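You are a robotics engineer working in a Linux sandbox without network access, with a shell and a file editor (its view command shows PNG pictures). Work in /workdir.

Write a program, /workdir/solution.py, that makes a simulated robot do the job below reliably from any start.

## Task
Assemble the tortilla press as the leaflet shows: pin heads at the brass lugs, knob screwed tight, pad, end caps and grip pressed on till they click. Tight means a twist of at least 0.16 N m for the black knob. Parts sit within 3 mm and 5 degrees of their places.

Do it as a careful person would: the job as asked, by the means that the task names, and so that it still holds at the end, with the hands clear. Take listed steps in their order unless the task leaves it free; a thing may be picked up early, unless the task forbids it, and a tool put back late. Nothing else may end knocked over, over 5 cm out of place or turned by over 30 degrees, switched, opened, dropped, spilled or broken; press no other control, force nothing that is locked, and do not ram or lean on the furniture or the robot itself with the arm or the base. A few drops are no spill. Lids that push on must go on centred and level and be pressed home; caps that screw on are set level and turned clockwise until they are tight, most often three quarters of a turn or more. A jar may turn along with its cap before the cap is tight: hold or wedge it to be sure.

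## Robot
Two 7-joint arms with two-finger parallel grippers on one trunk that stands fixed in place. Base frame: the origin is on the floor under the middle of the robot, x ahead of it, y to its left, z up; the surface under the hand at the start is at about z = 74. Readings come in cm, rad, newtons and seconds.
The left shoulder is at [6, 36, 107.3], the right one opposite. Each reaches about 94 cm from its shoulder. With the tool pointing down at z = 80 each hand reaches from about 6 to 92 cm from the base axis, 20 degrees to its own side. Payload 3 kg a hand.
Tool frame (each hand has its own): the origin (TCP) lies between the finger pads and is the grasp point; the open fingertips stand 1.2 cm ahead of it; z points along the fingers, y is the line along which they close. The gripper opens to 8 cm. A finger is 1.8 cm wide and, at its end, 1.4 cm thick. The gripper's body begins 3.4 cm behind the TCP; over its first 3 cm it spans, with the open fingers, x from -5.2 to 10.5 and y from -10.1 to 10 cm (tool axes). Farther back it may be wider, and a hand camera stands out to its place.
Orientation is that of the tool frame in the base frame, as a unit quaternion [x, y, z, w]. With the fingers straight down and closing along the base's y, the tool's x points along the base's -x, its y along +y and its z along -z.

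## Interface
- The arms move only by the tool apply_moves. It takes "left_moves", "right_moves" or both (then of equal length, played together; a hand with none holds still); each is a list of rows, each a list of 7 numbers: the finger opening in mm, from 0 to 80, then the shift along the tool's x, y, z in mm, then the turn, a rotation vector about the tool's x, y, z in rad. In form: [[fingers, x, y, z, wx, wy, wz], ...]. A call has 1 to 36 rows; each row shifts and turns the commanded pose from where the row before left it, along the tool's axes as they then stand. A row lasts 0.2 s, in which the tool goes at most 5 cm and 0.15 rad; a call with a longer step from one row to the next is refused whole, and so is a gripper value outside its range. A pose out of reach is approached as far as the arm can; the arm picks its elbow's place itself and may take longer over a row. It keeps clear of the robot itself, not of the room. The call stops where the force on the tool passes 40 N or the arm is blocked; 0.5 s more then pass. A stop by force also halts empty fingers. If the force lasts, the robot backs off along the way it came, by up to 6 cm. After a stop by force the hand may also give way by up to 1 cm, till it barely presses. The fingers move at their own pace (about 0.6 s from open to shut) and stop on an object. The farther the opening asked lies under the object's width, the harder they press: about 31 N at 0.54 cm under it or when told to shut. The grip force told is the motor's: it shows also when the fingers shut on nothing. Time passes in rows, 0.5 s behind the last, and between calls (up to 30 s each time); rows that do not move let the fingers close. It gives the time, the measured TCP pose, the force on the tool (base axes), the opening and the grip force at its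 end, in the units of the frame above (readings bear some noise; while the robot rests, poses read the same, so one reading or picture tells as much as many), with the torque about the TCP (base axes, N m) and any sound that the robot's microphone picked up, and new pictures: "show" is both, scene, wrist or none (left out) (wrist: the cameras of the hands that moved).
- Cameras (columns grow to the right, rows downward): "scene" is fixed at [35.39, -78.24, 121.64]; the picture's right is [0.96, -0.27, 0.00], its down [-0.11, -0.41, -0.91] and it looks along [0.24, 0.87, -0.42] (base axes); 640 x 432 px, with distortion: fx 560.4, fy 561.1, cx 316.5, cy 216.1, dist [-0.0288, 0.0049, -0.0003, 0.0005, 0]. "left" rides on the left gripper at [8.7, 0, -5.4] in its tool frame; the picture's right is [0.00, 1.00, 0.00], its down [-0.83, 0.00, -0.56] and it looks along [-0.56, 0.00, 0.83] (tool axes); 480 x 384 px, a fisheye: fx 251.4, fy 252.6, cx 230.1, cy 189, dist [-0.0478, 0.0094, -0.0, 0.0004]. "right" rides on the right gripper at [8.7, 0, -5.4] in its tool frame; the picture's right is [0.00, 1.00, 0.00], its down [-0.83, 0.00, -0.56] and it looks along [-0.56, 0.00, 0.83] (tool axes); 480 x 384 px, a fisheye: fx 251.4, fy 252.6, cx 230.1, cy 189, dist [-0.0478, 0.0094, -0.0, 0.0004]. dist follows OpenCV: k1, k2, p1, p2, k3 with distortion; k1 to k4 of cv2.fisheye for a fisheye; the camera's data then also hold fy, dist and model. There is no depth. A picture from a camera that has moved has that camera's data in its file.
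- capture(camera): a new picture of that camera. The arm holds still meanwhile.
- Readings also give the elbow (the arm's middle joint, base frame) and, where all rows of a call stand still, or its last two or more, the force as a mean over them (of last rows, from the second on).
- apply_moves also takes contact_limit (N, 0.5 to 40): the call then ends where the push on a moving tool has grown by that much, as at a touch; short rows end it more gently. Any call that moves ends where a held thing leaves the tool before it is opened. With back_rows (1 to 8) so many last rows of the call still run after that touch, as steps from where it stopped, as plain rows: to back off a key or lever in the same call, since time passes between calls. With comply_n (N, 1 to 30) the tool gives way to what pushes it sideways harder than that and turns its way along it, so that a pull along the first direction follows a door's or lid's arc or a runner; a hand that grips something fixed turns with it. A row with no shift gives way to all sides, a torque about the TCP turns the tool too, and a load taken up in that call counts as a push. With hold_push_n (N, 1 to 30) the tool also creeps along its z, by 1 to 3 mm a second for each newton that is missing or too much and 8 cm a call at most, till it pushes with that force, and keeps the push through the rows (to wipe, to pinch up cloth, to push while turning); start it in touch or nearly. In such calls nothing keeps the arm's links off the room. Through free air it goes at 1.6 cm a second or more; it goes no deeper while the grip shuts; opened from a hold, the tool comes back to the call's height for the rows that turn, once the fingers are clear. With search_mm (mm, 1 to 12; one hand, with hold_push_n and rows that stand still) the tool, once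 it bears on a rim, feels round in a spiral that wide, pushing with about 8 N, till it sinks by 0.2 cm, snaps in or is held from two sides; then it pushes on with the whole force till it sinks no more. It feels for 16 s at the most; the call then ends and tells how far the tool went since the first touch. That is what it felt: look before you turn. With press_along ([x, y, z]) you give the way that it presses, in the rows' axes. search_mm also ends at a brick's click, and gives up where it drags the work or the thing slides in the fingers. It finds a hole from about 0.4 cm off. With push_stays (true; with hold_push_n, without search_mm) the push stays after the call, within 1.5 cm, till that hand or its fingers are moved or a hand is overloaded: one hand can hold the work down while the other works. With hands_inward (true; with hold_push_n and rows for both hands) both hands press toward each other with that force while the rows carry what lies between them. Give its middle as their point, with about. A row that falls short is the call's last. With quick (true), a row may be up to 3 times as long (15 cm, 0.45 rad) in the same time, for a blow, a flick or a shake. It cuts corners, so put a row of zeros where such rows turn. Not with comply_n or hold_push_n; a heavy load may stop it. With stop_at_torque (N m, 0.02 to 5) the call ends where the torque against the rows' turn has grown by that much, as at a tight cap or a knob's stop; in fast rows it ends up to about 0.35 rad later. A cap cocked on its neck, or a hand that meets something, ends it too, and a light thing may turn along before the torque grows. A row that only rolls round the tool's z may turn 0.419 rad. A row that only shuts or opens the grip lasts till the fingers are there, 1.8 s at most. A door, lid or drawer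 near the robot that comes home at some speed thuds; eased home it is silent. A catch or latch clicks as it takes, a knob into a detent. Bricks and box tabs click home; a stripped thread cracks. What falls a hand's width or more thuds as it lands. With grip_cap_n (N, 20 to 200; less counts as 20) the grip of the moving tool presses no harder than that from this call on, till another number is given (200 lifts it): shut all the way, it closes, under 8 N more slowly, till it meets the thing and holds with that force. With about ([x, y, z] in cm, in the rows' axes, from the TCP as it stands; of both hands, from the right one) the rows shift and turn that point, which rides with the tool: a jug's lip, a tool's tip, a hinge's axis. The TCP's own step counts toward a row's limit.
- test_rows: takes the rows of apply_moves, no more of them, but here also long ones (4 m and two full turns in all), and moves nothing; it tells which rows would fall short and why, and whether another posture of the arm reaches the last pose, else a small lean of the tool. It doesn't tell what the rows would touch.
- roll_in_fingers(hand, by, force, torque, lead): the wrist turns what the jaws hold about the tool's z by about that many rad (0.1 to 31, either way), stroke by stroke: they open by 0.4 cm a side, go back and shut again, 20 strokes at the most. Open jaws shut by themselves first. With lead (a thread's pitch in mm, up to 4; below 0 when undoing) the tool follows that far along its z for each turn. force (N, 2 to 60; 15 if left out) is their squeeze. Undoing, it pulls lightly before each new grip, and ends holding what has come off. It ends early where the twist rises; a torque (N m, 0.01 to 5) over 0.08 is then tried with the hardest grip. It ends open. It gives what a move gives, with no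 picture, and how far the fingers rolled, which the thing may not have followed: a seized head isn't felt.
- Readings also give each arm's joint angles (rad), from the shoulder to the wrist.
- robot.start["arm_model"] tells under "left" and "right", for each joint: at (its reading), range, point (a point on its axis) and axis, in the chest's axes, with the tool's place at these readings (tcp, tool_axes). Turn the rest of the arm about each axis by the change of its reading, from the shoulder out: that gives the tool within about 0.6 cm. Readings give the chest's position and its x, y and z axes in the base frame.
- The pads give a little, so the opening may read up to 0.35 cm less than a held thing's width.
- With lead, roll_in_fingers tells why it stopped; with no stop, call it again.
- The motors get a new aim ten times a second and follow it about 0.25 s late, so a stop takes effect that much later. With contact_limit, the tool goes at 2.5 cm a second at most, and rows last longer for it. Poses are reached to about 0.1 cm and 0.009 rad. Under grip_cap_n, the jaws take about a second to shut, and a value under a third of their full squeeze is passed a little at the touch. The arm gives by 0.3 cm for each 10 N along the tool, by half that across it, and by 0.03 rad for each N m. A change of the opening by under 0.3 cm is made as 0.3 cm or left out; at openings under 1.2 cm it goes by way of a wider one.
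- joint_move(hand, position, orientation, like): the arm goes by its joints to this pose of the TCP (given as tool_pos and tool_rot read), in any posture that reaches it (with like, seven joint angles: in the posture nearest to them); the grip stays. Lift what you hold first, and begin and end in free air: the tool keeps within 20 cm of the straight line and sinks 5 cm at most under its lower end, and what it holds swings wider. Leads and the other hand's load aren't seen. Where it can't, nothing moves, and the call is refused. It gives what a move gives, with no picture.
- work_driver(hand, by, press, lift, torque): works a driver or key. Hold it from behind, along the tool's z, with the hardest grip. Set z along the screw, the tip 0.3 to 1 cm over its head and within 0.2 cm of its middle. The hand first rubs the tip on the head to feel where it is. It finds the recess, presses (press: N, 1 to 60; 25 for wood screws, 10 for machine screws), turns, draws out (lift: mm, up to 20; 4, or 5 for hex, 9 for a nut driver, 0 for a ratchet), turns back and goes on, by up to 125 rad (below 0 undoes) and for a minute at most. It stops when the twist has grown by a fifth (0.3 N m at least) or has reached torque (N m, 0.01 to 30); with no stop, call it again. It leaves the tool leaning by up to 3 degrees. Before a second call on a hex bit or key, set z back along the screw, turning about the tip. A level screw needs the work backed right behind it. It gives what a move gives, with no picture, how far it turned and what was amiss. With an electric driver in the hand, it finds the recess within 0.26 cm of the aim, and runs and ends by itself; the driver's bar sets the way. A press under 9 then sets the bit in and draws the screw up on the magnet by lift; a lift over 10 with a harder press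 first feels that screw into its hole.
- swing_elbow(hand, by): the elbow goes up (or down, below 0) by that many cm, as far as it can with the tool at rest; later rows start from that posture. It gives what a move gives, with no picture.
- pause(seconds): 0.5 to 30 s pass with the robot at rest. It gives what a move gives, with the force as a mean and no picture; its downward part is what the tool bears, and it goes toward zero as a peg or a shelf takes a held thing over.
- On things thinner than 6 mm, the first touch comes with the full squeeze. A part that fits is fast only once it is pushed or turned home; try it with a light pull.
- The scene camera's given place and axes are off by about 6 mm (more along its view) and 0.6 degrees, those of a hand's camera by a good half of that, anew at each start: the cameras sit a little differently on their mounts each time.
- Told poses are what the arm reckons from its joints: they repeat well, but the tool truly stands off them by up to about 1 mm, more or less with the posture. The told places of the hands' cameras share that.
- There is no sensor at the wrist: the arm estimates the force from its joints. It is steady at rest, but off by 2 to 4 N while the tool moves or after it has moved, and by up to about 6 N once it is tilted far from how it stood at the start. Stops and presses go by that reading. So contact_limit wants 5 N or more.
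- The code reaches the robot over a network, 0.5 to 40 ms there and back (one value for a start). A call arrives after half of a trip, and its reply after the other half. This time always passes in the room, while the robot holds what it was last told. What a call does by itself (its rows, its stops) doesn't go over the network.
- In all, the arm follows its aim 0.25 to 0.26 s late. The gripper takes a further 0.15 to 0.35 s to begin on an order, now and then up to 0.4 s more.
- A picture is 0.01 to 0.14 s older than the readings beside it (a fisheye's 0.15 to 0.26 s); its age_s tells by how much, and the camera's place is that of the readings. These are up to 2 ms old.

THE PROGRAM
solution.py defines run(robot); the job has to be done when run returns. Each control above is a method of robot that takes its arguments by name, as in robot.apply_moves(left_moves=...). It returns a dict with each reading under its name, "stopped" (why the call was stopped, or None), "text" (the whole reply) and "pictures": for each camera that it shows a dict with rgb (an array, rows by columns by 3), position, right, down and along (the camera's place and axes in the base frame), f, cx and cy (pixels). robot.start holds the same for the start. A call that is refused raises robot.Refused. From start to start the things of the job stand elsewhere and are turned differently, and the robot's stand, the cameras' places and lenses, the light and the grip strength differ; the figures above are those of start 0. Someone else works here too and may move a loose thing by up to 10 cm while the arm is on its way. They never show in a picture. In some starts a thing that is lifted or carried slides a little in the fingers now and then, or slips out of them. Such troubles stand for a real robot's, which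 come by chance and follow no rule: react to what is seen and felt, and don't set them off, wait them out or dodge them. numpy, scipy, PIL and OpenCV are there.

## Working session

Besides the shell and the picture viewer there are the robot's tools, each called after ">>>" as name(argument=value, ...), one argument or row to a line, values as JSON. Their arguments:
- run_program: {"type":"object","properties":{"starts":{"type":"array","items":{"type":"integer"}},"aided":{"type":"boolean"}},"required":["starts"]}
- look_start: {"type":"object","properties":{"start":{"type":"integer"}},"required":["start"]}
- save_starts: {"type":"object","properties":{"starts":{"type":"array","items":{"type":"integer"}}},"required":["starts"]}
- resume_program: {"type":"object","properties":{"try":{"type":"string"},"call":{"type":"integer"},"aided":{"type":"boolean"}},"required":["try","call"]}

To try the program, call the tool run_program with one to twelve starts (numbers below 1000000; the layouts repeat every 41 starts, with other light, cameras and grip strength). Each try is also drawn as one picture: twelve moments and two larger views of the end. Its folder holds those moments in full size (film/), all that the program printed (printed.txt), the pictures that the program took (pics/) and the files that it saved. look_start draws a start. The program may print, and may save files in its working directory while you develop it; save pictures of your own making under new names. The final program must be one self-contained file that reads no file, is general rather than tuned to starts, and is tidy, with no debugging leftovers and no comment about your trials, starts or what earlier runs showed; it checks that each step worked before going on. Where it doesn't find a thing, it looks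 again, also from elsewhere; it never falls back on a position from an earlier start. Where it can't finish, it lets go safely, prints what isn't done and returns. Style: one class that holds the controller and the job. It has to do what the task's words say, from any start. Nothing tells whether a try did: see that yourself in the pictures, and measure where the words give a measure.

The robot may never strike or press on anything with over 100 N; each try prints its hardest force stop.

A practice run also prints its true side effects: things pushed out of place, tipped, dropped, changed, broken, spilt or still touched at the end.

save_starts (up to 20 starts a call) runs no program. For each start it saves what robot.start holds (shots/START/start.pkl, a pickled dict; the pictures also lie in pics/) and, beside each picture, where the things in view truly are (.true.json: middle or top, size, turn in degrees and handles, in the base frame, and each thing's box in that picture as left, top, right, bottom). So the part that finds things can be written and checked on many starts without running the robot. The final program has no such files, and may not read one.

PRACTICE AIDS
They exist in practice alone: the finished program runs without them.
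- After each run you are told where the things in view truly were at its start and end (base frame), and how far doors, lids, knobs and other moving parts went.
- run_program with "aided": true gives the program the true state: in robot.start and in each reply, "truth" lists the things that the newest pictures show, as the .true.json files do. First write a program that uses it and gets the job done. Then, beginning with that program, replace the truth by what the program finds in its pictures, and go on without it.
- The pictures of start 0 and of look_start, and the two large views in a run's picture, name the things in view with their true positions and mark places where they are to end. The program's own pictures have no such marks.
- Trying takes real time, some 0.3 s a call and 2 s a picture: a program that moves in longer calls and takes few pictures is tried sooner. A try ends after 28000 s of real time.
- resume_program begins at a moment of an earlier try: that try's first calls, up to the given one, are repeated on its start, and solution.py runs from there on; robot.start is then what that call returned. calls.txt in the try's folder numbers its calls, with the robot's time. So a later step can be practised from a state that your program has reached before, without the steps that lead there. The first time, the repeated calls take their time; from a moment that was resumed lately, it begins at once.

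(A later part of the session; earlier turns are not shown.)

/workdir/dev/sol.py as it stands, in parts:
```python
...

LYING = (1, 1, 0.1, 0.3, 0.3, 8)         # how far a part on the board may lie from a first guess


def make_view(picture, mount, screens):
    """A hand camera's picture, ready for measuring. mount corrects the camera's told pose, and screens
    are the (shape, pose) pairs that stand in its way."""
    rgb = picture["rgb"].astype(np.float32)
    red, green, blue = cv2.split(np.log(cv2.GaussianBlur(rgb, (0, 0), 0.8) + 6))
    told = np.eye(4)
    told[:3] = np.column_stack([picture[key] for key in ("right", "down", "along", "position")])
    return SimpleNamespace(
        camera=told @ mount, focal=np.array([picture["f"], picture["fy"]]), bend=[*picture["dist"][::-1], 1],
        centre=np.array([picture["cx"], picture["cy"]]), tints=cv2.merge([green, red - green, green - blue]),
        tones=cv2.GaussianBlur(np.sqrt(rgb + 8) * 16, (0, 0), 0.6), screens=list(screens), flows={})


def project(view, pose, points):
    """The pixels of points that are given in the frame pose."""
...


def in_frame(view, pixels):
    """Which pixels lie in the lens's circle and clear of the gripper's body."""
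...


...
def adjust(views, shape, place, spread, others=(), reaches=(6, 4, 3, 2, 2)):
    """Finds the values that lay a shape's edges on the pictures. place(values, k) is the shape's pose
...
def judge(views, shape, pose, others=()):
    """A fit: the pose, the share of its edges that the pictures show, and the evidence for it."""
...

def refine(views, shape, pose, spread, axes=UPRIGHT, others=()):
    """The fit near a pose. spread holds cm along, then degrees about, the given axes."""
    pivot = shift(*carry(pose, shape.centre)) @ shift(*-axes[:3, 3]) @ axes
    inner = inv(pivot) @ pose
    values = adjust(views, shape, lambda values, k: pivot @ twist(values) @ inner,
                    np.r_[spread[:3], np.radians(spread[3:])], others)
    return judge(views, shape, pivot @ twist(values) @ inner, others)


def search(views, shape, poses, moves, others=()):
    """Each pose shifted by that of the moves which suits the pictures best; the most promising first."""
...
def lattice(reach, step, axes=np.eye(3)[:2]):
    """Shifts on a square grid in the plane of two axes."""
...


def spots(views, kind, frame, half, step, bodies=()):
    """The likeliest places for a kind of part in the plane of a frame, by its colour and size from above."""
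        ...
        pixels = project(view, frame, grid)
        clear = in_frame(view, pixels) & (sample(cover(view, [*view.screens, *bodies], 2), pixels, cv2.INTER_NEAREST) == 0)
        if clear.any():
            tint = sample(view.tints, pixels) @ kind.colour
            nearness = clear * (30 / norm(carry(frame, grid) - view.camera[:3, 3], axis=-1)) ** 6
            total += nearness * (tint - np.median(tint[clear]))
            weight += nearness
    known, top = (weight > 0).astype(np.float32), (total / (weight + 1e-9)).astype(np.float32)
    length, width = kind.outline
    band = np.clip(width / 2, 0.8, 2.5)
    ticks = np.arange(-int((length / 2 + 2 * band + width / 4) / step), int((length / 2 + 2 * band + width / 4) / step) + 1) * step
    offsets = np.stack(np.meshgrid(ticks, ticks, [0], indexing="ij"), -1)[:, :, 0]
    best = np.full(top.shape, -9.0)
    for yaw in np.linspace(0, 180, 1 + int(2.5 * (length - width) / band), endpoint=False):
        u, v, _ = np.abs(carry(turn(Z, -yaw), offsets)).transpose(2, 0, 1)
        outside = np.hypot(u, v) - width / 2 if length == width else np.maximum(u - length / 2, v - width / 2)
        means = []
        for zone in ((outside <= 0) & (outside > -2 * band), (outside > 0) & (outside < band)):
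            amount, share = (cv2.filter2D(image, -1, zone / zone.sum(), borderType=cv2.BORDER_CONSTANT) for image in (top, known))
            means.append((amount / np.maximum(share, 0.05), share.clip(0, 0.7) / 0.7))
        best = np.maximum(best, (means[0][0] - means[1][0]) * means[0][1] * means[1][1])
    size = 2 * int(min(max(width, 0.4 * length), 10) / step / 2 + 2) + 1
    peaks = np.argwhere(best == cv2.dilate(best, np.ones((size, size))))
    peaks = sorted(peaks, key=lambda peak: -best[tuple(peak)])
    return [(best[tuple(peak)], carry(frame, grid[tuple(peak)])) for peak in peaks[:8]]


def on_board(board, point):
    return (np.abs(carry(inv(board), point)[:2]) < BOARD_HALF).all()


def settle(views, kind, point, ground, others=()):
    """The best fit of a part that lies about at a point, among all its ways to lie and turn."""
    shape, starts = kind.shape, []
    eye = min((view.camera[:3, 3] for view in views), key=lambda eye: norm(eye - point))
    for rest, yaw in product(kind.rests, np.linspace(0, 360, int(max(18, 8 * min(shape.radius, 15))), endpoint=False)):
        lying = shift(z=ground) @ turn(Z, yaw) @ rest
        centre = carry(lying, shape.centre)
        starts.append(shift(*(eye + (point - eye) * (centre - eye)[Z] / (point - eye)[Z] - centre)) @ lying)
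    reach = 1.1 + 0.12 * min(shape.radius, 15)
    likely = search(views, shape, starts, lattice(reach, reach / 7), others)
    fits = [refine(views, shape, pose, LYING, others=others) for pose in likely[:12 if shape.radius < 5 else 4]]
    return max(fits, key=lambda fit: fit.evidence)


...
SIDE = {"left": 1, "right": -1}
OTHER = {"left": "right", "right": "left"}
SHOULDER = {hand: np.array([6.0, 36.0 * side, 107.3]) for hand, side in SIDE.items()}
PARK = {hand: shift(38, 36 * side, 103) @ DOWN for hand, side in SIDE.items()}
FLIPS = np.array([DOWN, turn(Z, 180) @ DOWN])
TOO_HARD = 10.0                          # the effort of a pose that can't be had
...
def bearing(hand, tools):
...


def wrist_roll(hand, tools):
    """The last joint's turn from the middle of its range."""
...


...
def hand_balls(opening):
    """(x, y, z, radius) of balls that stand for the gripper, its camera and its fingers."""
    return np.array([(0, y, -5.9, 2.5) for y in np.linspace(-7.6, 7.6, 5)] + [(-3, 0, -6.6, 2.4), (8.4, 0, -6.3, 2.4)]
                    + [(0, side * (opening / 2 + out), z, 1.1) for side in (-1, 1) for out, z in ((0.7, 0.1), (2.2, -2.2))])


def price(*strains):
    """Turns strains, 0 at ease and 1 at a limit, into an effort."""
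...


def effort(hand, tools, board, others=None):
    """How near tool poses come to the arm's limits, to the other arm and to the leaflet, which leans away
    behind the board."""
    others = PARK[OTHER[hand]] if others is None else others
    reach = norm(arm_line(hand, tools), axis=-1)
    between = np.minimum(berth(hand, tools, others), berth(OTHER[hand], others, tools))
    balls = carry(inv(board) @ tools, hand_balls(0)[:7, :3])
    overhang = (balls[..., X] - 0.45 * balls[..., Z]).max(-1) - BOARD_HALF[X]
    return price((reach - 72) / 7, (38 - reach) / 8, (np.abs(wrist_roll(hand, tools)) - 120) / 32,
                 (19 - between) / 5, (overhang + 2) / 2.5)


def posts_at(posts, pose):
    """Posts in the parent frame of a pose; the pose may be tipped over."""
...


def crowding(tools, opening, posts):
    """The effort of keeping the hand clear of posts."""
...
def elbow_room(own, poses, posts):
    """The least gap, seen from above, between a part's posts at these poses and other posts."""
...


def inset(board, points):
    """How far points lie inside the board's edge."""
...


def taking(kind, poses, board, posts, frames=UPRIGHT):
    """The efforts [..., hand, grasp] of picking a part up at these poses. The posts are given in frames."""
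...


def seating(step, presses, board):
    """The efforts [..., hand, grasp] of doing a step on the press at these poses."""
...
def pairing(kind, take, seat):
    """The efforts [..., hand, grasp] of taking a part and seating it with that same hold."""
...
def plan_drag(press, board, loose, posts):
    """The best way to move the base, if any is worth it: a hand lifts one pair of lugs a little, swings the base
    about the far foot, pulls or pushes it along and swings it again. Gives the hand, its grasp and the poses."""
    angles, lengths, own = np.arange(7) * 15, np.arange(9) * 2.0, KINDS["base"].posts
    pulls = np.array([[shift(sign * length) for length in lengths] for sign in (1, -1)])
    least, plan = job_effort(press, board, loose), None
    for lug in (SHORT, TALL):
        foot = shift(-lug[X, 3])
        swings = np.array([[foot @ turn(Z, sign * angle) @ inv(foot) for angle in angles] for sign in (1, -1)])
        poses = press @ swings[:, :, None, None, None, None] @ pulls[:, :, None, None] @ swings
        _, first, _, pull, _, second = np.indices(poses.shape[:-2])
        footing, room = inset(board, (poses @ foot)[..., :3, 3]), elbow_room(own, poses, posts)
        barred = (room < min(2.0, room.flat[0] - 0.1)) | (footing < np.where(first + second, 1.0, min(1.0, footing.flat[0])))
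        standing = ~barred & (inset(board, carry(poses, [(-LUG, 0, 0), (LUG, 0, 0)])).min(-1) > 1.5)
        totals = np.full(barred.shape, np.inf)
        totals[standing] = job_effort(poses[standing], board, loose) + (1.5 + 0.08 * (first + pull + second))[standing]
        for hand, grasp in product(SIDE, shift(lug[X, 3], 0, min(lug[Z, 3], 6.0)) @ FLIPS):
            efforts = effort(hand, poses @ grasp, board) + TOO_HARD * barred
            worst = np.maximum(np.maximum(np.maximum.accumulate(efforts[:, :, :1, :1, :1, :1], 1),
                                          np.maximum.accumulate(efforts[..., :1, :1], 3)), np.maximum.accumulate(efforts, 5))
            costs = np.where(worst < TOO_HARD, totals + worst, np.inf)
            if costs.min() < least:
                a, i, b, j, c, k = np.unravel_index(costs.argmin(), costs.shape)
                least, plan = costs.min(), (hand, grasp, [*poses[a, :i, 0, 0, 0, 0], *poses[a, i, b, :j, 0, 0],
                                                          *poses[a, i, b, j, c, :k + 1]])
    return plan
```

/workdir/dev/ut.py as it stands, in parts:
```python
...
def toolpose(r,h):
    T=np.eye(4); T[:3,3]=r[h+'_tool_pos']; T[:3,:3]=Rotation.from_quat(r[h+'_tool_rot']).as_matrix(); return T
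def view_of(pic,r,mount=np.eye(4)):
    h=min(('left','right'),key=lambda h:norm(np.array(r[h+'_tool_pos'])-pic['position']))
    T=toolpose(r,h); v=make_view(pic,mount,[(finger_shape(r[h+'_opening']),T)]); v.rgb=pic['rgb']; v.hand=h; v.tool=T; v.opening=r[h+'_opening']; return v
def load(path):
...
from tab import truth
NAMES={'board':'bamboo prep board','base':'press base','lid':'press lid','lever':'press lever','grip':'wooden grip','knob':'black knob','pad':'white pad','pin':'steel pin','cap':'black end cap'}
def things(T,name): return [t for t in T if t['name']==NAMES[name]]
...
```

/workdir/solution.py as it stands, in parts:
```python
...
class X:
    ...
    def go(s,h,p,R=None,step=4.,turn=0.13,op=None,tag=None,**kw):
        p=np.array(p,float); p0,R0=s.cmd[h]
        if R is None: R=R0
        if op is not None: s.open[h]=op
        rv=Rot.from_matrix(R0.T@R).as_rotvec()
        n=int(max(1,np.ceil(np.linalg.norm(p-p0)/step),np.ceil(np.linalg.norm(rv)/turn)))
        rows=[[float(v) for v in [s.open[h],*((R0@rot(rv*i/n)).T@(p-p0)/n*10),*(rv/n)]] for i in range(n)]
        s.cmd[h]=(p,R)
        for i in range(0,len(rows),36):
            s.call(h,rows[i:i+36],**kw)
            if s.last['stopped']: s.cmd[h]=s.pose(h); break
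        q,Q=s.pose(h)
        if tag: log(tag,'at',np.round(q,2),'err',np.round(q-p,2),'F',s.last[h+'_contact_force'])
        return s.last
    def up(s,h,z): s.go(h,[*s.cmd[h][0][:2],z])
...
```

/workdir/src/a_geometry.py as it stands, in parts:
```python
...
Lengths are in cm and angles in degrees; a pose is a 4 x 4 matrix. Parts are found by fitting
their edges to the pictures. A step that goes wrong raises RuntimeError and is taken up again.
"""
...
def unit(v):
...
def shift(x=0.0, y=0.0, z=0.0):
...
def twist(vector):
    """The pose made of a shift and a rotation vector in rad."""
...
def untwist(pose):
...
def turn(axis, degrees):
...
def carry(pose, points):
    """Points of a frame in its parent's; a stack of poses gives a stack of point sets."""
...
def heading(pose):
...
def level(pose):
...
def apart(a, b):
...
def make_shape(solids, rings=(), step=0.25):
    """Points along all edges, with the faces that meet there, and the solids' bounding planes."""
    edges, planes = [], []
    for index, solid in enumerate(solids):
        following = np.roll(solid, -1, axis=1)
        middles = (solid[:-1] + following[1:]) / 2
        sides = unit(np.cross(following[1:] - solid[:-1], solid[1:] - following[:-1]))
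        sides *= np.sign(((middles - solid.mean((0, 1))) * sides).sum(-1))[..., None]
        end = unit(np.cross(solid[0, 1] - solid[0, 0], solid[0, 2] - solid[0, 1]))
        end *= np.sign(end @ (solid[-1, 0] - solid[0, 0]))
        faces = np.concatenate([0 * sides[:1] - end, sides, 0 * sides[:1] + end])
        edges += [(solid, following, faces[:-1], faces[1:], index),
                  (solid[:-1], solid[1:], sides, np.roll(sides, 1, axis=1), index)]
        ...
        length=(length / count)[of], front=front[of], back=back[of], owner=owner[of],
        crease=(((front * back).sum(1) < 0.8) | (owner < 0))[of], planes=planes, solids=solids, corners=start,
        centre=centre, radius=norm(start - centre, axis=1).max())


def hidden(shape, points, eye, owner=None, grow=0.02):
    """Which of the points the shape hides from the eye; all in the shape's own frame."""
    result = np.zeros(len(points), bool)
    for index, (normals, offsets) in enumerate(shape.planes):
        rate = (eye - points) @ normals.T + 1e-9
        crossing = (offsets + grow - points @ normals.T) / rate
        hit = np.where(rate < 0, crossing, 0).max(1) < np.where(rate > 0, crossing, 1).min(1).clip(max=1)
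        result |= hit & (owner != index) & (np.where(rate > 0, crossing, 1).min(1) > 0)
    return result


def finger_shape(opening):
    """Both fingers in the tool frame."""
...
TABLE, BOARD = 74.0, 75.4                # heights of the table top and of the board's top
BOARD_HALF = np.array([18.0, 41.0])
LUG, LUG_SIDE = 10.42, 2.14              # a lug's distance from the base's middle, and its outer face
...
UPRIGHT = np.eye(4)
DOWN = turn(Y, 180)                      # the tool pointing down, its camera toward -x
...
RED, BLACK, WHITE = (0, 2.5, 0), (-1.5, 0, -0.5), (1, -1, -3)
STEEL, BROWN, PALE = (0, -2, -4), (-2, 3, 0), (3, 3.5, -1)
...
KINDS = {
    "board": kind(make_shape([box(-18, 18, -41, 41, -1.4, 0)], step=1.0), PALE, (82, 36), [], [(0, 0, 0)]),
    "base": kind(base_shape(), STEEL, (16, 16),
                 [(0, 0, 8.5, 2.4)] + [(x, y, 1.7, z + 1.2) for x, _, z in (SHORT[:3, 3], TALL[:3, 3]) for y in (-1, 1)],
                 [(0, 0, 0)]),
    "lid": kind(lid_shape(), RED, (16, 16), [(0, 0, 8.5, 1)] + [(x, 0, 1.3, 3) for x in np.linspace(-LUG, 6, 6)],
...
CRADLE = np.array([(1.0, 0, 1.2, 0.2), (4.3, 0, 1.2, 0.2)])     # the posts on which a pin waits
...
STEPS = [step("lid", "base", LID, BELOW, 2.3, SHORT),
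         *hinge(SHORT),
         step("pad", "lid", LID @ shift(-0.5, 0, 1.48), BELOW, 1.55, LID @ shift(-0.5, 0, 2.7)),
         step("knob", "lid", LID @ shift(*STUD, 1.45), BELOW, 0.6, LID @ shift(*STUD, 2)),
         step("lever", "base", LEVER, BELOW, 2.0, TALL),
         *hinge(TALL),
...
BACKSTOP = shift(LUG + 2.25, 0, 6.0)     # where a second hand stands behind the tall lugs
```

```bash
cd /workdir; python3 - <<'EOF'
s=open('/workdir/src/b_seeing.py').read()
a=s.index('    length, width = kind.outline'); b=s.index('def on_board')
s=s[:a]+'''    length, width = kind.outline
    band = np.clip(width / 2, 0.8, 2.5)
    ticks = step * np.arange(-(count := int((np.hypot(length, width) / 2 + band) / step)), count + 1)
    offsets = np.stack(np.meshgrid(ticks, ticks, [0], indexing="ij"), -1)[:, :, 0]
    best = np.full(top.shape, -9.0)
    for yaw in np.linspace(0, 180, 1 + int(min(2 * (length - width) / band, 45)), endpoint=False):
        u, v, _ = carry(turn(Z, -yaw), offsets).transpose(2, 0, 1)
        past_end, past_side = np.abs(u) - length / 2, np.abs(v) - width / 2
        outside = np.hypot(u, v) - width / 2 if length == width else np.maximum(past_end, past_side)
        sector = np.where(past_end > past_side, u > 0, 2 + (v > 0))
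        zones = [(outside <= 0) & (outside > -2 * band)] + [(outside > 0) & (outside < band) & (sector == k) for k in range(4)]
        amounts, shares = (np.array([cv2.filter2D(image, -1, zone / zone.sum(), borderType=cv2.BORDER_CONSTANT) for zone in zones])
                           for image in (top, known))
        means = amounts / np.maximum(shares, 0.3)
        best = np.maximum(best, (means[0] - (means[1:].max(0) + means[1:].mean(0)) / 2) * shares[0].clip(0, 0.6) / 0.6)
    size = 2 * int(min(max(width, 0.4 * length), 10) / step / 2 + 2) + 1
    peaks = [tuple(peak) for peak in np.argwhere(best == cv2.dilate(best, np.ones((size, size))))]
    return sorted(((best[peak], carry(frame, grid[peak])) for peak in peaks), key=lambda spot: -spot[0])


'''+s[s.index('def settle('):]
s=s.replace("def make_view(picture, mount, screens):","def make_view(picture, mount, screens, hand):").replace("screens=list(screens), flows={})","screens=list(screens), hand=hand, flows={})")
s=s.replace("LYING = (1, 1, 0.1, 0.3, 0.3, 8)         # how far a part on the board may lie from a first guess",
"""# How far a part may be from its guessed pose: cm along, then degrees about, three axes.
LYING, FITTED, HELD = (1, 1, 0.1, 0.3, 0.3, 8), (0.2, 0.2, 0.1, 0.5, 0.5, 1.5), (0.12, 0.08, 0.3, 1, 3, 0.5)
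SEEN = 0.36                              # the share of its edges by which a part counts as found""")
open('/workdir/src/b_seeing.py','w').write(s)
s=open('/workdir/src/a_geometry.py').read()
s=s.replace("planes=planes, solids=solids, corners=start,","planes=planes, solids=solids, rings=rings, corners=start,")
s=s.replace('''    result = np.zeros(len(points), bool)
    for index, (normals, offsets) in enumerate(shape.planes):
        rate = (eye - points) @ normals.T + 1e-9
        crossing = (offsets + grow - points @ normals.T) / rate
        hit = np.where(rate < 0, crossing, 0).max(1) < np.where(rate > 0, crossing, 1).min(1).clip(max=1)
        result |= hit & (owner != index) & (np.where(rate > 0, crossing, 1).min(1) > 0)
    return result
''','''    result = np.zeros(len(points), bool)
    if (norm(np.cross(unit(points - eye), shape.centre - eye), axis=1) < shape.radius + grow).any():
        for index, (normals, offsets) in enumerate(shape.planes):
            rate = (eye - points) @ normals.T + 1e-9
            crossing = (offsets + grow - points @ normals.T) / rate
            enters, leaves = np.where(rate < 0, crossing, 0).max(1, initial=0), np.where(rate > 0, crossing, 1).min(1, initial=1)
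            result |= (enters < leaves) & (owner != index)
    return result
''')
open('/workdir/src/a_geometry.py','w').write(s)
s=open('/workdir/src/c_planning.py').read()
s=s.replace('''    return price((reach - 72) / 7, (38 - reach) / 8, (np.abs(wrist_roll(hand, tools)) - 120) / 32,
                 (19 - between) / 5, (overhang + 2) / 2.5)
''','''    roll = np.abs(wrist_roll(hand, tools))
    return price((reach - 72) / 7, (38 - reach) / 8, (roll - 120) / 32, roll / 600, (19 - between) / 5, (overhang + 2) / 2.5)


def within_reach(hand, tool):
    """A pose like this upright one that the arm takes with ease."""
    line = tool[:2, 3] - SHOULDER[hand][:2]
    tool = shift(*line * (np.clip(norm(line), 34, 75) / norm(line) - 1)) @ tool
    roll = wrist_roll(hand, tool)
    return tool @ turn(Z, roll - np.clip(roll, -145, 145))
''')
s=s.replace('''    """(x, y, z, radius) of balls that stand for the gripper, its camera and its fingers."""''','''    """(x, y, z, radius) of balls that stand for the gripper, its camera, its fingers and the wrist."""''')
s=s.replace("""for out, z in ((0.7, 0.1), (2.2, -2.2))])""","""for out, z in ((0.7, 0.1), (2.2, -2.2))]
                    + [(0, 0, -14, 5.5), (-8.8, 0, -21, 7)])""")
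s=s.replace("(1.5 + 0.08 * (first + pull + second))","(2.5 + 0.08 * (first + pull + second))")
open('/workdir/src/c_planning.py','w').write(s)
EOF
cat > src/d_job.py <<'EOF'


# ---------------------------------------------------------------- the robot at work

class PressAssembly:
    """Moves the arms, keeps track of the parts and does the job."""

    def __init__(self, robot):
        self.robot, self.reading = robot, robot.start
        self.aim = {hand: self.tool(hand) for hand in SIDE}
        self.fingers = dict.fromkeys(SIDE, 8.0)
        self.mount = dict.fromkeys(SIDE, UPRIGHT)
        self.board = self.press = self.held = None
        self.loose, self.fitted, self.cradles = [], [], []

    # ------------------------------------------------------------ moving

    def tool(self, hand):
        turned = Rotation.from_quat(self.reading[f"{hand}_tool_rot"]).as_rotvec()
        return twist(np.r_[self.reading[f"{hand}_tool_pos"], turned])

    def opening(self, hand):
        return self.reading[f"{hand}_opening"]

    def drive(self, hand, path, pace=4.5, **options):
        """Moves the tool through poses, at most pace cm a row. Tells whether it ended at a touch."""
        poses = [self.aim[hand]]
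        for goal in path:
            start, way = poses[-1], untwist(inv(poses[-1]) @ goal)
            count = int(max(norm(way[:3]) / pace, norm(way[3:]) / 0.12)) + 1
            poses += [start @ twist(way * (k + 1) / count) for k in range(count)]
        for first in range(0, len(poses) - 1, 36):
            part = poses[first:first + 37]
            rows = [np.r_[self.fingers[hand], untwist(inv(a) @ b)] * np.repeat([10, 1], [4, 3]) for a, b in zip(part, part[1:])]
            self.reading = self.robot.apply_moves(**{f"{hand}_moves": np.round(rows, 6).tolist()}, **options)
            lag, stop = untwist(inv(part[-1]) @ self.tool(hand)), self.reading["stopped"]
            on_aim = not stop and norm(lag[:3]) < 0.15 and norm(lag[3:]) < 0.01
            self.aim[hand] = part[-1] @ twist(0.3 * lag) if on_aim else self.tool(hand)
            if "left the tool" in self.reading["text"]:
                self.lose_hold()
                raise RuntimeError("a part slipped out of the fingers")
            if "out of reach" in self.reading["text"] or (stop and not options):
                raise RuntimeError(f"the {hand} arm was held up")
            if stop:
                return True
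        return False

    def set_fingers(self, hand, opening):
        self.fingers[hand] = min(opening, 8.0)
        self.drive(hand, [self.aim[hand]] * 2)
        return self.opening(hand)

    def home_in(self, hand, goal):
        """Works off what friction in the joints leaves of a move."""
        self.drive(hand, [goal], 1.0)
        for _ in range(4):
            if norm((self.tool(hand) - goal)[:3, 3]) > 0.07:
                self.aim[hand] = self.tool(hand)
                self.drive(hand, [goal])

    def travel(self, hand, goal, alone=True):
        """Goes to a pose over the top of all things, turning the wrist the way that stays in its range."""
        if alone and apart(self.aim[OTHER[hand]], PARK[OTHER[hand]]) > 2:
            self.park(OTHER[hand])
        start = self.aim[hand]
        load = carry(self.held.hold, self.held.part.kind.shape.corners) if self.held and self.held.hand == hand else [(0, 0, 1.5)]
        height = BOARD + 9.6 + max(-(load @ pose[Z, :3]).min() for pose in (start, goal))
        ends = [np.r_[pose[:2, 3], max(pose[Z, 3], height)] for pose in (start, goal)]
        swing = wrist_roll(hand, goal) + bearing(hand, goal) - wrist_roll(hand, start) - bearing(hand, start)
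        tilts = [turn(Z, -heading(pose)) @ shift(*-pose[:3, 3]) @ pose for pose in (start, goal)]
        path = []
        for share in np.linspace(0, 1, 2 + int(max(norm(ends[1] - ends[0]) / 12, abs(swing) / 19))):
            place = ends[0] + share * (ends[1] - ends[0])
            line = place[:2] - SHOULDER[hand][:2]
            place[:2] += line * max(0, 31 / norm(line) - 1)
            path.append(shift(*place) @ turn(Z, heading(start) + share * swing)
                        @ tilts[0] @ twist(share * untwist(inv(tilts[0]) @ tilts[1])))
        self.drive(hand, [*path, goal], 3.0 if self.held else 4.5)

    def park(self, hand):
        """Takes a hand out of the way and brings its elbow back up."""
        self.travel(hand, PARK[hand], alone=False)
        if abs(self.reading[f"{hand}_joint angles"][2]) > 0.3:
            self.reading = self.robot.joint_move(hand=hand, position=PARK[hand][:3, 3].tolist(), orientation=[0, 1, 0, 0],
                                                 like=[0, -0.6, 0, 2.7, 0, 1.0, 0])
            self.aim[hand] = self.tool(hand)

    def rise(self, hand, by=4.0):
        self.drive(hand, [shift(z=by) @ self.aim[hand]], 1.2)

    def easiest(self, tools, opening, hands=SIDE):
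        """The hand, and that of the tool poses, which is the least trouble."""
        efforts = np.array([effort(hand, tools, self.board) for hand in hands]) + crowding(tools, opening, self.posts())
        which, index = np.unravel_index(efforts.argmin(), efforts.shape)
        return list(hands)[which], index

    # ------------------------------------------------------------ looking

    def bodies(self, but=None):
        """The shapes and poses of the known things that aren't in a hand."""
        return [(part.kind.shape, part.pose) for part in [self.press, *self.loose] if part and part is not but]

    def posts(self, *but):
        parts = [part for part in [self.press, *self.loose] if all(part is not other for other in but)]
        return np.vstack([posts_at(part.kind.posts, part.pose) for part in parts] + self.cradles)

    def view(self, hand):
        fingers = [(finger_shape(self.opening(hand)), self.tool(hand))]
        return make_view(self.reading["pictures"][hand], self.mount[hand], fingers, hand)

    def look(self, hand):
        """A picture with the arm at rest. It also tells how a held part now sits in the fingers."""
        self.drive(hand, [self.aim[hand]] * 3, show="wrist")
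        view = self.view(hand)
        if self.held and self.held.hand == hand:
            self.sense_hold(view)
            view.screens.append((self.held.part.kind.shape, self.tool(hand) @ self.held.hold))
        return view

    def look_from(self, hand, tool):
        if not self.held:
            self.fingers[hand] = 8.0
        self.travel(hand, within_reach(hand, tool))
        return self.look(hand)

    def look_around(self, pose, height):
        """Two pictures of a place, along and against its x axis."""
        hand = "left" if pose[Y, 3] > 0 else "right"
        return [self.look_from(hand, shift(z=height) @ level(pose) @ flip) for flip in FLIPS[::-1]]

    def sense_hold(self, view):
        tool, shape = self.tool(view.hand), self.held.part.kind.shape
        guesses = [tool @ turn(Y, pitch) @ self.held.hold for pitch in range(-12, 13, 3)]
        slid = search([view], shape, guesses, lattice(0.9, 0.15, tool[:3, [X, Z]].T))
        same, *moved = (refine([view], shape, pose, HELD, tool, pivot=tool) for pose in (tool @ self.held.hold, *slid[:2]))
        best = max(moved, key=lambda fit: fit.share)
        best = best if best.share > max(1.3 * same.share, SEEN) else same
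        if best.share > 0.25:
            self.held.hold = inv(tool) @ best.pose

    def find(self, kind, views, frame, half, count=1, but=None):
        """Up to count fits of a kind of part within half of a frame on the board, the surest first."""
        others, fits = self.bodies(but), []
        frame = shift(z=BOARD - frame[Z, 3] + min(carry(kind.rests[0], kind.shape.centre)[Z], 2.4)) @ frame
        for strength, point in spots(views, kind, frame, half, 0.25 if kind.shape.radius < 8 else 0.45, others)[:count + 2]:
            showing = sorted((view for view in views if in_frame(view, project(view, UPRIGHT, point))),
                             key=lambda view: norm(view.camera[:3, 3] - point))
            if strength > 0.4 and showing:
                nearest = [view for view in showing if view.hand == showing[0].hand][:2]
                fit = settle(nearest, kind, point, BOARD if inset(self.board, point) > 0 else TABLE, others)
                fits += [(fit.share * min(strength, 1.3), fit)] * bool(fit.share > SEEN)
        return [fit for _, fit in sorted(fits, key=lambda pair: -pair[0])[:count]]

    def survey(self, views=()):
        """Finds the press and the parts still to be fitted; while any is missing it looks from more places."""
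        views, wanted = list(views), [step.name for step in STEPS[len(self.fitted):]]
        kinds = {"press": self.press_kind(), **{name: kind for name, kind in KINDS.items() if name in wanted}}
        for ahead, yaw in ((-10, 0), (2, 0), (-4, 80), (-4, -80)):
            views += [self.look_from(hand, self.board @ shift(ahead, aside, 19) @ turn(Z, yaw) @ DOWN)
                      for hand, aside in (("left", 3), ("left", 29), ("right", -22))]
            self.press, self.loose = None, []
            for name in sorted(kinds, key=lambda name: -np.prod(kinds[name].outline)):
                for fit in self.find(kinds[name], views, self.board, BOARD_HALF + 8, max(wanted.count(name), 1)):
                    part = SimpleNamespace(name=name, kind=kinds[name], pose=fit.pose)
                    self.press, self.loose = (part, self.loose) if name == "press" else (self.press, [*self.loose, part])
            if self.press and len(self.loose) == len(wanted):
                break
        if not self.press:
            raise RuntimeError("the base is nowhere to be seen")

    def track(self, part, views):
        """Refits a part that is about where it was."""
        shape, others = part.kind.shape, self.bodies(part)
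        turned = [shift(*part.pose[:3, 3]) @ turn(Z, yaw) @ shift(*-part.pose[:3, 3]) @ part.pose for yaw in (0, -3, 3)]
        fits = [refine(views, shape, pose, LYING, others=others)
                for pose in (part.pose, search(views, shape, turned, lattice(1.2, 0.2), others)[0])]
        fit = max(fits, key=lambda fit: fit.evidence)
        if fit.share < SEEN:
            raise RuntimeError(f"the {part.name} isn't where it was")
        part.pose = fit.pose

    def locate(self, part):
        """Takes a close look at a loose part, following it if it has been moved."""
        for _ in range(3):
            middle = shift(*carry(part.pose, part.kind.shape.centre)) @ shift(*-part.pose[:3, 3]) @ part.pose
            views = self.look_around(middle, BOARD + 10 + part.kind.shape.radius / 2 - middle[Z, 3])
            fits = self.find(part.kind, views, level(middle), (14, 14), but=part)
            if not fits:
                break
            part.pose = fits[0].pose
            if norm(carry(part.pose, part.kind.shape.centre)[:2] - middle[:2, 3]) < 2.5:
                return
        self.survey()
        raise RuntimeError(f"the {part.name} had to be searched for")

    def find_board(self):
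        """Finds the board in the first pictures, or else from higher up."""
        kind, views = KINDS["board"], [self.view(hand) for hand in SIDE]
        for ahead in (42, 58, None):
            fits = [settle(views, kind, point, BOARD) for _, point in spots(views, kind, shift(60, 0, BOARD), (40, 70), 1.0)[:2]]
            fit = max(fits, key=lambda fit: fit.evidence)
            if fit.share > SEEN:
                self.board = shift(*fit.pose[:2, 3], BOARD) @ turn(Z, (heading(fit.pose) + 90) % 180 - 90)
                return views
            if ahead:
                views += [self.look_from(hand, shift(ahead, 18 * side, 106) @ DOWN) for hand, side in SIDE.items()]
        raise RuntimeError("the board is nowhere to be seen")

    def calibrate(self, hand):
        """Finds how a camera truly sits on its hand, from pictures of the base from four sides."""
        over = shift(*self.press.pose[:3, 3]) @ turn(Z, bearing(hand, self.press.pose @ DOWN) - 45 * SIDE[hand])
        self.mount[hand] = UPRIGHT
        views = [self.look_from(hand, over @ shift(z=height) @ turn(Z, roll) @ DOWN)
                 for roll, height in ((135, 13), (45, 18), (-45, 13), (-135, 18))]

        def base(values):
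            return self.press.pose @ twist([*values[:2], 0, 0, 0, values[2]])

        def place(values, k):
            slip = shift(*values[9 + 3 * k:12 + 3 * k])
            return views[k].camera @ inv(twist(values[3:9])) @ inv(views[k].camera) @ slip @ base(values)
        spread = [1, 1, 0.1] + [0.3] * 3 + [0.006] * 3 + [0.03] * 12
        values = adjust(views, self.press.kind.shape, place, spread, reaches=(14, 12, 10, 8, 6, 5, 4, 3, 2, 2))
        if min(judge([view], self.press.kind.shape, place(values, k)).share for k, view in enumerate(views)) < SEEN:
            self.survey()
            raise RuntimeError("the base moved while the camera was measured")
        self.mount[hand], self.press.pose = twist(values[3:9]), base(values)

    # ------------------------------------------------------------ the press so far

    def press_kind(self):
        """The base with all that is fitted to it, as one kind of part."""
        parts = [(KINDS["base"], UPRIGHT)] + [(part.kind, part.place) for part in self.fitted]
        shape = make_shape([carry(place, solid) for of, place in parts for solid in of.shape.solids], KINDS["base"].shape.rings)
        posts = np.vstack([posts_at(of.posts, place) for of, place in parts])
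        return kind(shape, RED if self.fitted else STEEL, (16, 16), posts, [(0, 0, 0)])

    def seat(self, step):
        """Where a step's part belongs, given how its host now lies."""
        host = next((part for part in self.fitted if part.name == step.host), None)
        return self.press.pose @ (host.place @ inv(host.step.seat) if host else UPRIGHT) @ step.seat

    def track_press(self, views):
        """Refits the press, and then singly the base and those parts that have play."""
        self.track(self.press, views)
        if self.fitted:
            others = [(part.kind.shape, self.press.pose @ part.place) for part in self.fitted]
            places = [self.press.pose @ part.place for part in self.fitted]
            self.press.pose = refine(views, KINDS["base"].shape, self.press.pose, FITTED, others=others).pose
            for part in self.fitted:
                if part.name in ("lid", "lever"):
                    self.measure(part, views)

    def measure(self, part, views, along=0.0):
        """Refits a fitted part, which may be off by along cm in the way that it went in. Tells whether it was seen."""
        pose, shape = self.press.pose @ part.place, part.kind.shape
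        others = [(KINDS["base"].shape, self.press.pose)] + [
            (other.kind.shape, self.press.pose @ other.place) for other in self.fitted if other is not part]
        if along:
            pose = search(views, shape, [pose], np.outer(np.arange(-along, along, 0.1), pose[:3, :3] @ part.step.way), others)[0]
        fit = refine(views, shape, pose, FITTED, pose, others)
        if fit.share > 0.25:
            moved = inv(self.press.pose) @ fit.pose @ inv(part.place)
            for other in self.fitted:
                if other is part or other.step.host == part.name:
                    other.place = moved @ other.place
            self.press.kind = self.press_kind()
        return fit.share > 0.25

    def misfit(self, part):
        """A fitted part's shift and turn from its seat, in its own axes."""
        return untwist(inv(self.seat(part.step)) @ self.press.pose @ part.place)

    # ------------------------------------------------------------ handling

    def grasp(self, hand, part, grasp, width):
        """Takes hold of a part after a last look at it."""
        self.fingers[hand] = min(width + 2.0, 8.0)
        self.travel(hand, part.pose @ grasp @ shift(z=-7.5))
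        self.track(part, [self.look(hand)])
        self.close_on(hand, part.pose @ grasp, width)
        slack = untwist(inv(self.tool(hand)) @ part.pose @ grasp) * [1, 0, 1, 0, 1, 0]
        return twist(slack) @ inv(grasp)

    def close_on(self, hand, tool, width):
        self.drive(hand, [tool @ shift(z=-4.5)])
        if self.drive(hand, [tool], 0.5, contact_limit=9) and norm((self.tool(hand) - tool)[:3, 3]) > 0.4:
            raise RuntimeError("the fingers met something on the way down")
        if abs(self.set_fingers(hand, 0) - width) > 0.35:
            raise RuntimeError("the fingers didn't close on the part")

    def pick(self, hand, part, kind, index):
        hold = self.grasp(hand, part, kind.grasps[index], kind.width)
        self.held = SimpleNamespace(part=part, hand=hand, hold=hold)
        self.loose = [other for other in self.loose if other is not part]
        self.rise(hand)

    def lose_hold(self):
        """Notes that the held part is loose again, about where the hand is."""
        if self.held:
            self.held.part.pose = self.tool(self.held.hand) @ self.held.hold
            self.loose.insert(0, self.held.part)
            self.held = None

    def let_go(self, hand):
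        self.lose_hold()
        self.set_fingers(hand, self.opening(hand) + 0.7)
        self.rise(hand)

    def put_down(self, pose):
        """Sets the held part down on the board, turned as in pose."""
        hand, held = self.held.hand, self.held
        pose = shift(z=BOARD - carry(pose, held.part.kind.shape.corners)[:, Z].min()) @ pose
        self.travel(hand, shift(z=3) @ pose @ inv(held.hold))
        self.look(hand)
        self.drive(hand, [shift(z=-0.3) @ pose @ inv(held.hold)], 0.2, contact_limit=6)
        self.let_go(hand)

    def free_places(self, part):
        """Poses of a part all over the board, and the effort that crowding and distance add to each."""
        lying = shift(z=-carry(part.pose, part.kind.shape.corners)[:, Z].min()) @ shift(*-part.pose[:2, 3]) @ part.pose
        frames = np.array([self.board @ shift(u, v) for u in range(-14, 13, 2) for v in range(-34, 35, 2)])
        frames = (frames[:, None] @ np.array([turn(Z, yaw) for yaw in range(0, 360, 20)])).reshape(-1, 4, 4)
        own = posts_at(part.kind.posts, lying)
        room = elbow_room(own, frames, self.posts(part))
        edge = (inset(self.board, carry(frames, own[:, :3] * [1, 1, 0])) - own[:, 2]).min(-1)
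        efforts = price((4 - room) / 2.5, (4 - edge) / 3.5) + norm(frames[:, :2, 3] - part.pose[:2, 3], axis=1) / 100
        return (frames @ lying)[efforts < TOO_HARD], efforts[efforts < TOO_HARD]

    def move_aside(self, part, kind, sequel):
        """Carries a part to the free place from which the sequel, a function of its pose, is easiest."""
        places, efforts = self.free_places(part)
        carrying = taking(kind, part.pose, self.board, self.posts(part)) + taking(kind, places, self.board, self.posts(part))
        totals = carrying + (efforts + sequel(places))[:, None, None]
        if not totals.size or totals.min() > TOO_HARD:
            raise RuntimeError(f"no hand can take the {part.name} where it lies")
        place, which, index = np.unravel_index(totals.argmin(), totals.shape)
        self.pick(list(SIDE)[which], part, kind, index)
        self.put_down(places[place])

    def tip_over(self, part):
        """Gives a part that lies wrong a quarter turn: the hand takes it leaning one way and sets it down leaning
        the other. It first brings it to a place where its top faces the arm."""
        top = part.pose[:3, Z if part.pose[Z, Z] > -0.7 else Y]
        frame = shift(*carry(part.pose, part.kind.shape.centre)) @ turn(Z, np.degrees(np.arctan2(top[Y], top[X])))
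        corners = carry(inv(frame) @ part.pose, part.kind.shape.corners)
        hub = inv(part.pose) @ frame @ shift(0.3, 0, max(corners[:, Z].min() + 1.7, corners[:, Z].max() - 1.6))
        leans = hub @ np.array([turn(Y, 45), turn(Y, -27)]) @ DOWN
        upright, leaning = (SimpleNamespace(grasps=grasps, width=np.ptp(corners[:, Y])) for grasps in (hub @ FLIPS, leans))

        def tipping(poses):
            facing = np.stack([np.abs(wrist_roll(hand, poses @ hub @ DOWN) - 45 * side + 160 * side) for hand, side in SIDE.items()], -1)
            return taking(leaning, poses, self.board, self.posts(part)).sum(-1) + price(facing / 35)
        if inset(self.board, frame[:3, 3]) < 3 or tipping(part.pose).min() > 3:
            self.move_aside(part, upright, lambda poses: tipping(poses).min(-1))
        else:
            self.pick(list(SIDE)[tipping(part.pose).argmin()], part, leaning, 0)
            self.put_down(part.pose @ leans[1] @ inv(leans[0]))

    def take(self, step):
        """Ends holding a step's part in a way that lets the hand fit it."""
        kind = step.kind
        for _ in range(7):
            if all(part.name != step.name for part in self.loose):
                self.survey()
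            part = next((part for part in self.loose if part.name == step.name), None)
            if part is None:
                raise RuntimeError(f"the {step.name} is nowhere to be seen")
            self.locate(part)
            seat = seating(step, self.press.pose, self.board)

            def direct(poses):
                return pairing(kind, taking(kind, poses, self.board, self.posts(part)), seat)
            if part.pose[Z, Z] < 0.9:
                self.tip_over(part)
            elif direct(part.pose).min() > TOO_HARD:
                self.move_aside(part, kind, lambda poses: direct(poses).min((-1, -2)))
            else:
                which, index = np.unravel_index(direct(part.pose).argmin(), seat.shape)
                self.pick(list(SIDE)[which], part, kind, index)
                if kind.even:
                    self.held.hold = self.held.hold @ kind.grasps[index] @ inv(kind.grasps[seat[which].argmin()])
                return
        raise RuntimeError(f"the {step.name} can't be brought into a fit position")

    def place_base(self):
        """Drags the base to where both arms can reach all of its joints."""
        for _ in range(4):
            plan = plan_drag(self.press.pose, self.board, self.loose, self.posts(self.press))
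            if plan is None:
                return
            hand, grasp, poses = plan
            before = self.press.pose
            self.grasp(hand, self.press, grasp, 2 * LUG_SIDE)
            poses = [self.press.pose @ inv(before) @ pose for pose in poses]
            lifts = [0.9 if inset(self.board, carry(pose, (-grasp[X, 3], 0, 0))) > 0 else 0.25 for pose in poses]
            path = [shift(z=lift) @ pose @ grasp for lift, pose in zip(lifts, poses)]
            snagged = self.drive(hand, path, 0.8, contact_limit=25)
            self.drive(hand, [shift(z=poses[0][Z, 3] + grasp[Z, 3] - self.aim[hand][Z, 3]) @ self.aim[hand]], 0.3)
            self.press.pose = level(self.tool(hand) @ inv(grasp))
            self.let_go(hand)
            self.locate(self.press)
            if snagged:
                self.survey()

    # ------------------------------------------------------------ fitting

    def seat_tool(self, step, back):
        """The tool's pose that puts the held part back cm short of its seat."""
        return self.seat(step) @ shift(*-step.way * back) @ inv(self.held.hold)

    def short_by(self, step):
        return -(inv(self.seat(step)) @ self.tool(self.held.hand) @ self.held.hold)[:3, 3] @ step.way

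    def line_up(self, step):
        """Brings the held part before its joint, looking at both from above and from close by."""
        hand, views = self.held.hand, []
        if step.name == "lid":
            self.travel(hand, self.seat_tool(step, 7))
            self.look(hand)
        else:
            over = level(self.seat_tool(step, 0) @ DOWN)
            over[:3, 3] = carry(self.press.pose @ step.joint, (0, 0, 0))
            over[Z, 3] = max(over[Z, 3] + 8, BOARD + 12.5)
            sides = [within_reach(hand, over @ shift(y=aside) @ DOWN) for aside in (-5, 5)]
            views.append(self.look_from(hand, min(sides, key=lambda tool: apart(tool, self.press.pose) - 2 * apart(tool, over))))
            self.track_press(views)
            self.travel(hand, shift(z=3.5) @ self.seat_tool(step, step.entry + 1.2))
        if self.drive(hand, [self.seat_tool(step, step.entry + 1.2)], 0.5, contact_limit=9):
            raise RuntimeError(f"the {step.name} met something on its way")
        views.append(self.look(hand))
        if step.name != "lid":
            self.track_press(views)

    def lower(self, step):
        """Lowers the lid or the lever between its lugs, swaying it so that it finds the gap."""
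        hand = self.held.hand
        self.home_in(hand, self.seat_tool(step, step.entry + 0.3))
        backs = np.linspace(step.entry + 0.2, step.entry - 0.6, 33)
        self.drive(hand, [self.seat_tool(step, back) @ shift(y=0.22 * np.sin(k * np.pi / 4)) for k, back in enumerate(backs)])
        self.drive(hand, [self.seat_tool(step, -0.5)], 0.12, contact_limit=7)

    def push_on(self, step):
        """Presses the pad onto the rib, or the knob onto its stud, feeling for the way in."""
        hand = self.held.hand
        self.home_in(hand, self.seat_tool(step, step.entry + 0.25))
        self.drive(hand, [self.aim[hand]] * 3, hold_push_n=28 if step.name == "pad" else 8, search_mm=3)

    def slide_in(self, step):
        """Pushes a pin, a cap or the grip along its axis, in stages, watching that the press stays put."""
        hand = self.held.hand
        self.home_in(hand, self.seat_tool(step, step.entry + 0.3))
        for back in [*np.arange(step.entry - 1.0, 0.8, -1.5), -0.1]:
            touched = self.drive(hand, [self.seat_tool(step, back)], 0.12, contact_limit=6)
            if touched:
                return
            self.look(hand)

    def fit(self, step):
        """Puts the held part on its seat; backs off if it doesn't get there."""
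        self.line_up(step)
        {"lid": self.lower, "lever": self.lower, "pad": self.push_on, "knob": self.push_on}.get(step.name, self.slide_in)(step)
        hand, part = self.held.hand, self.held.part
        if step.name == "grip" and self.short_by(step) < step.entry - 1:
            self.press_grip(step)
        elif self.short_by(step) > 0.4:
            self.drive(hand, [self.seat_tool(step, step.entry + 1.2)], 0.4)
            raise RuntimeError(f"the {step.name} didn't go in")
        self.held, part.step, part.place = None, step, inv(self.press.pose) @ self.seat(step)
        self.fitted.append(part)
        self.press.kind = self.press_kind()
        self.let_go(hand)

    def press_grip(self, step):
        """Presses the grip home while the other hand backs the press."""
        hand = self.held.hand
        helper, stops = OTHER[hand], self.press.pose @ BACKSTOP @ FLIPS
        stop = stops[effort(helper, stops, self.board, self.tool(hand)).argmin()]
        clear = shift(*self.press.pose[:3, X] * 0.7) @ stop
        self.fingers[helper] = 1.5
        self.travel(helper, shift(z=4) @ clear, alone=False)
        self.drive(helper, [clear, stop], 0.3, contact_limit=7)
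        self.drive(hand, [self.seat_tool(step, -1.5)], 0.06, contact_limit=30)
        self.drive(helper, [clear, shift(z=5) @ clear], 1.0)

    def inspect(self, part):
        """Looks at the press around a fitted part and refits both."""
        views = self.look_around(self.press.pose @ part.step.joint @ turn(Z, 90), BOARD + 14 - (self.press.pose @ part.step.joint)[Z, 3])
        self.track_press(views)
        return self.measure(part, views, 1.5)

    def click_cap(self):
        """Squeezes the pin's head and the cap together between the fingers."""
        pin, cap = self.fitted[-2:]
        tools = self.press.pose @ cap.step.joint @ shift(0, 0.585, 0.25) @ FLIPS
        hand, index = self.easiest(tools, 8.0)
        views = [self.look_from(hand, tools[index] @ shift(z=-7.5))]
        self.track_press(views)
        self.measure(pin, views, 1.0), self.measure(cap, views, 1.0)
        ends = carry(pin.place, (-1.1, 0, 0))[Y], carry(cap.place, (-0.9, 0, 0))[Y]
        tool = self.press.pose @ cap.step.joint @ shift(0, np.mean(ends), 0.25) @ FLIPS[index]
        self.home_in(hand, tool @ shift(z=-2.3))
        if self.drive(hand, [tool], 0.15, contact_limit=6):
            raise RuntimeError("a finger landed on the pin's head or on the cap")
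        if abs(self.set_fingers(hand, 0) - 7.35) > 0.2:
            raise RuntimeError("the cap didn't click")
        self.let_go(hand)

    def screw_knob(self):
        """Rolls the knob down its stud until the twist shows that it is tight."""
        knob = self.fitted[-1]
        tools = self.press.pose @ knob.place @ knob.kind.grasps
        hand, index = self.easiest(tools, 4.8)
        self.fingers[hand], tool = 4.8, tools[index]
        self.travel(hand, tool @ shift(z=-4))
        self.drive(hand, [tool], 0.5, contact_limit=9)
        for _ in range(9):
            self.reading = self.robot.roll_in_fingers(hand=hand, by=9, force=20, torque=0.25, lead=1)
            self.aim[hand], self.fingers[hand] = self.tool(hand), self.opening(hand)
            if "rose to the torque" in self.reading["text"]:
                self.rise(hand)
                return
            self.drive(hand, [shift(z=(self.tool(hand) - tool)[Z, 3]) @ tool])
        raise RuntimeError("the knob doesn't get tight")

    def secure(self, step):
        part = self.fitted[-1]
        self.inspect(part)
        if step.name == "cap":
            self.click_cap()
        if step.name == "knob":
            self.screw_knob()
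            self.inspect(part)

    def do_step(self, step):
        if len(self.fitted) <= next(k for k, other in enumerate(STEPS) if other is step):
            if not self.held:
                self.take(step)
            self.fit(step)
        self.secure(step)

    # ------------------------------------------------------------ the job

    def recover(self):
        """After a setback: frees the hands that hold nothing and lifts both clear."""
        for hand in SIDE:
            if self.held and self.held.hand == hand and self.opening(hand) < 0.8:
                self.lose_hold()
            if not (self.held and self.held.hand == hand) and self.fingers[hand] == 0:
                self.set_fingers(hand, self.opening(hand) + 1.0)
            if self.aim[hand][Z, 3] < BOARD + 10:
                self.rise(hand)

    def persist(self, action, *arguments, tries=6):
        for left in reversed(range(tries)):
            try:
                return action(*arguments)
            except RuntimeError:
                self.recover()
                if not left:
                    raise

    def run(self):
        try:
            self.persist(self.survey, self.find_board())
            self.cradles = [posts_at(CRADLE, part.pose) for part in self.loose if part.name == "pin"]
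            self.persist(self.place_base)
            for hand in ("right", "left"):
                self.persist(self.calibrate, hand)
            for step in STEPS:
                self.persist(self.do_step, step)
            print("The press is assembled.")
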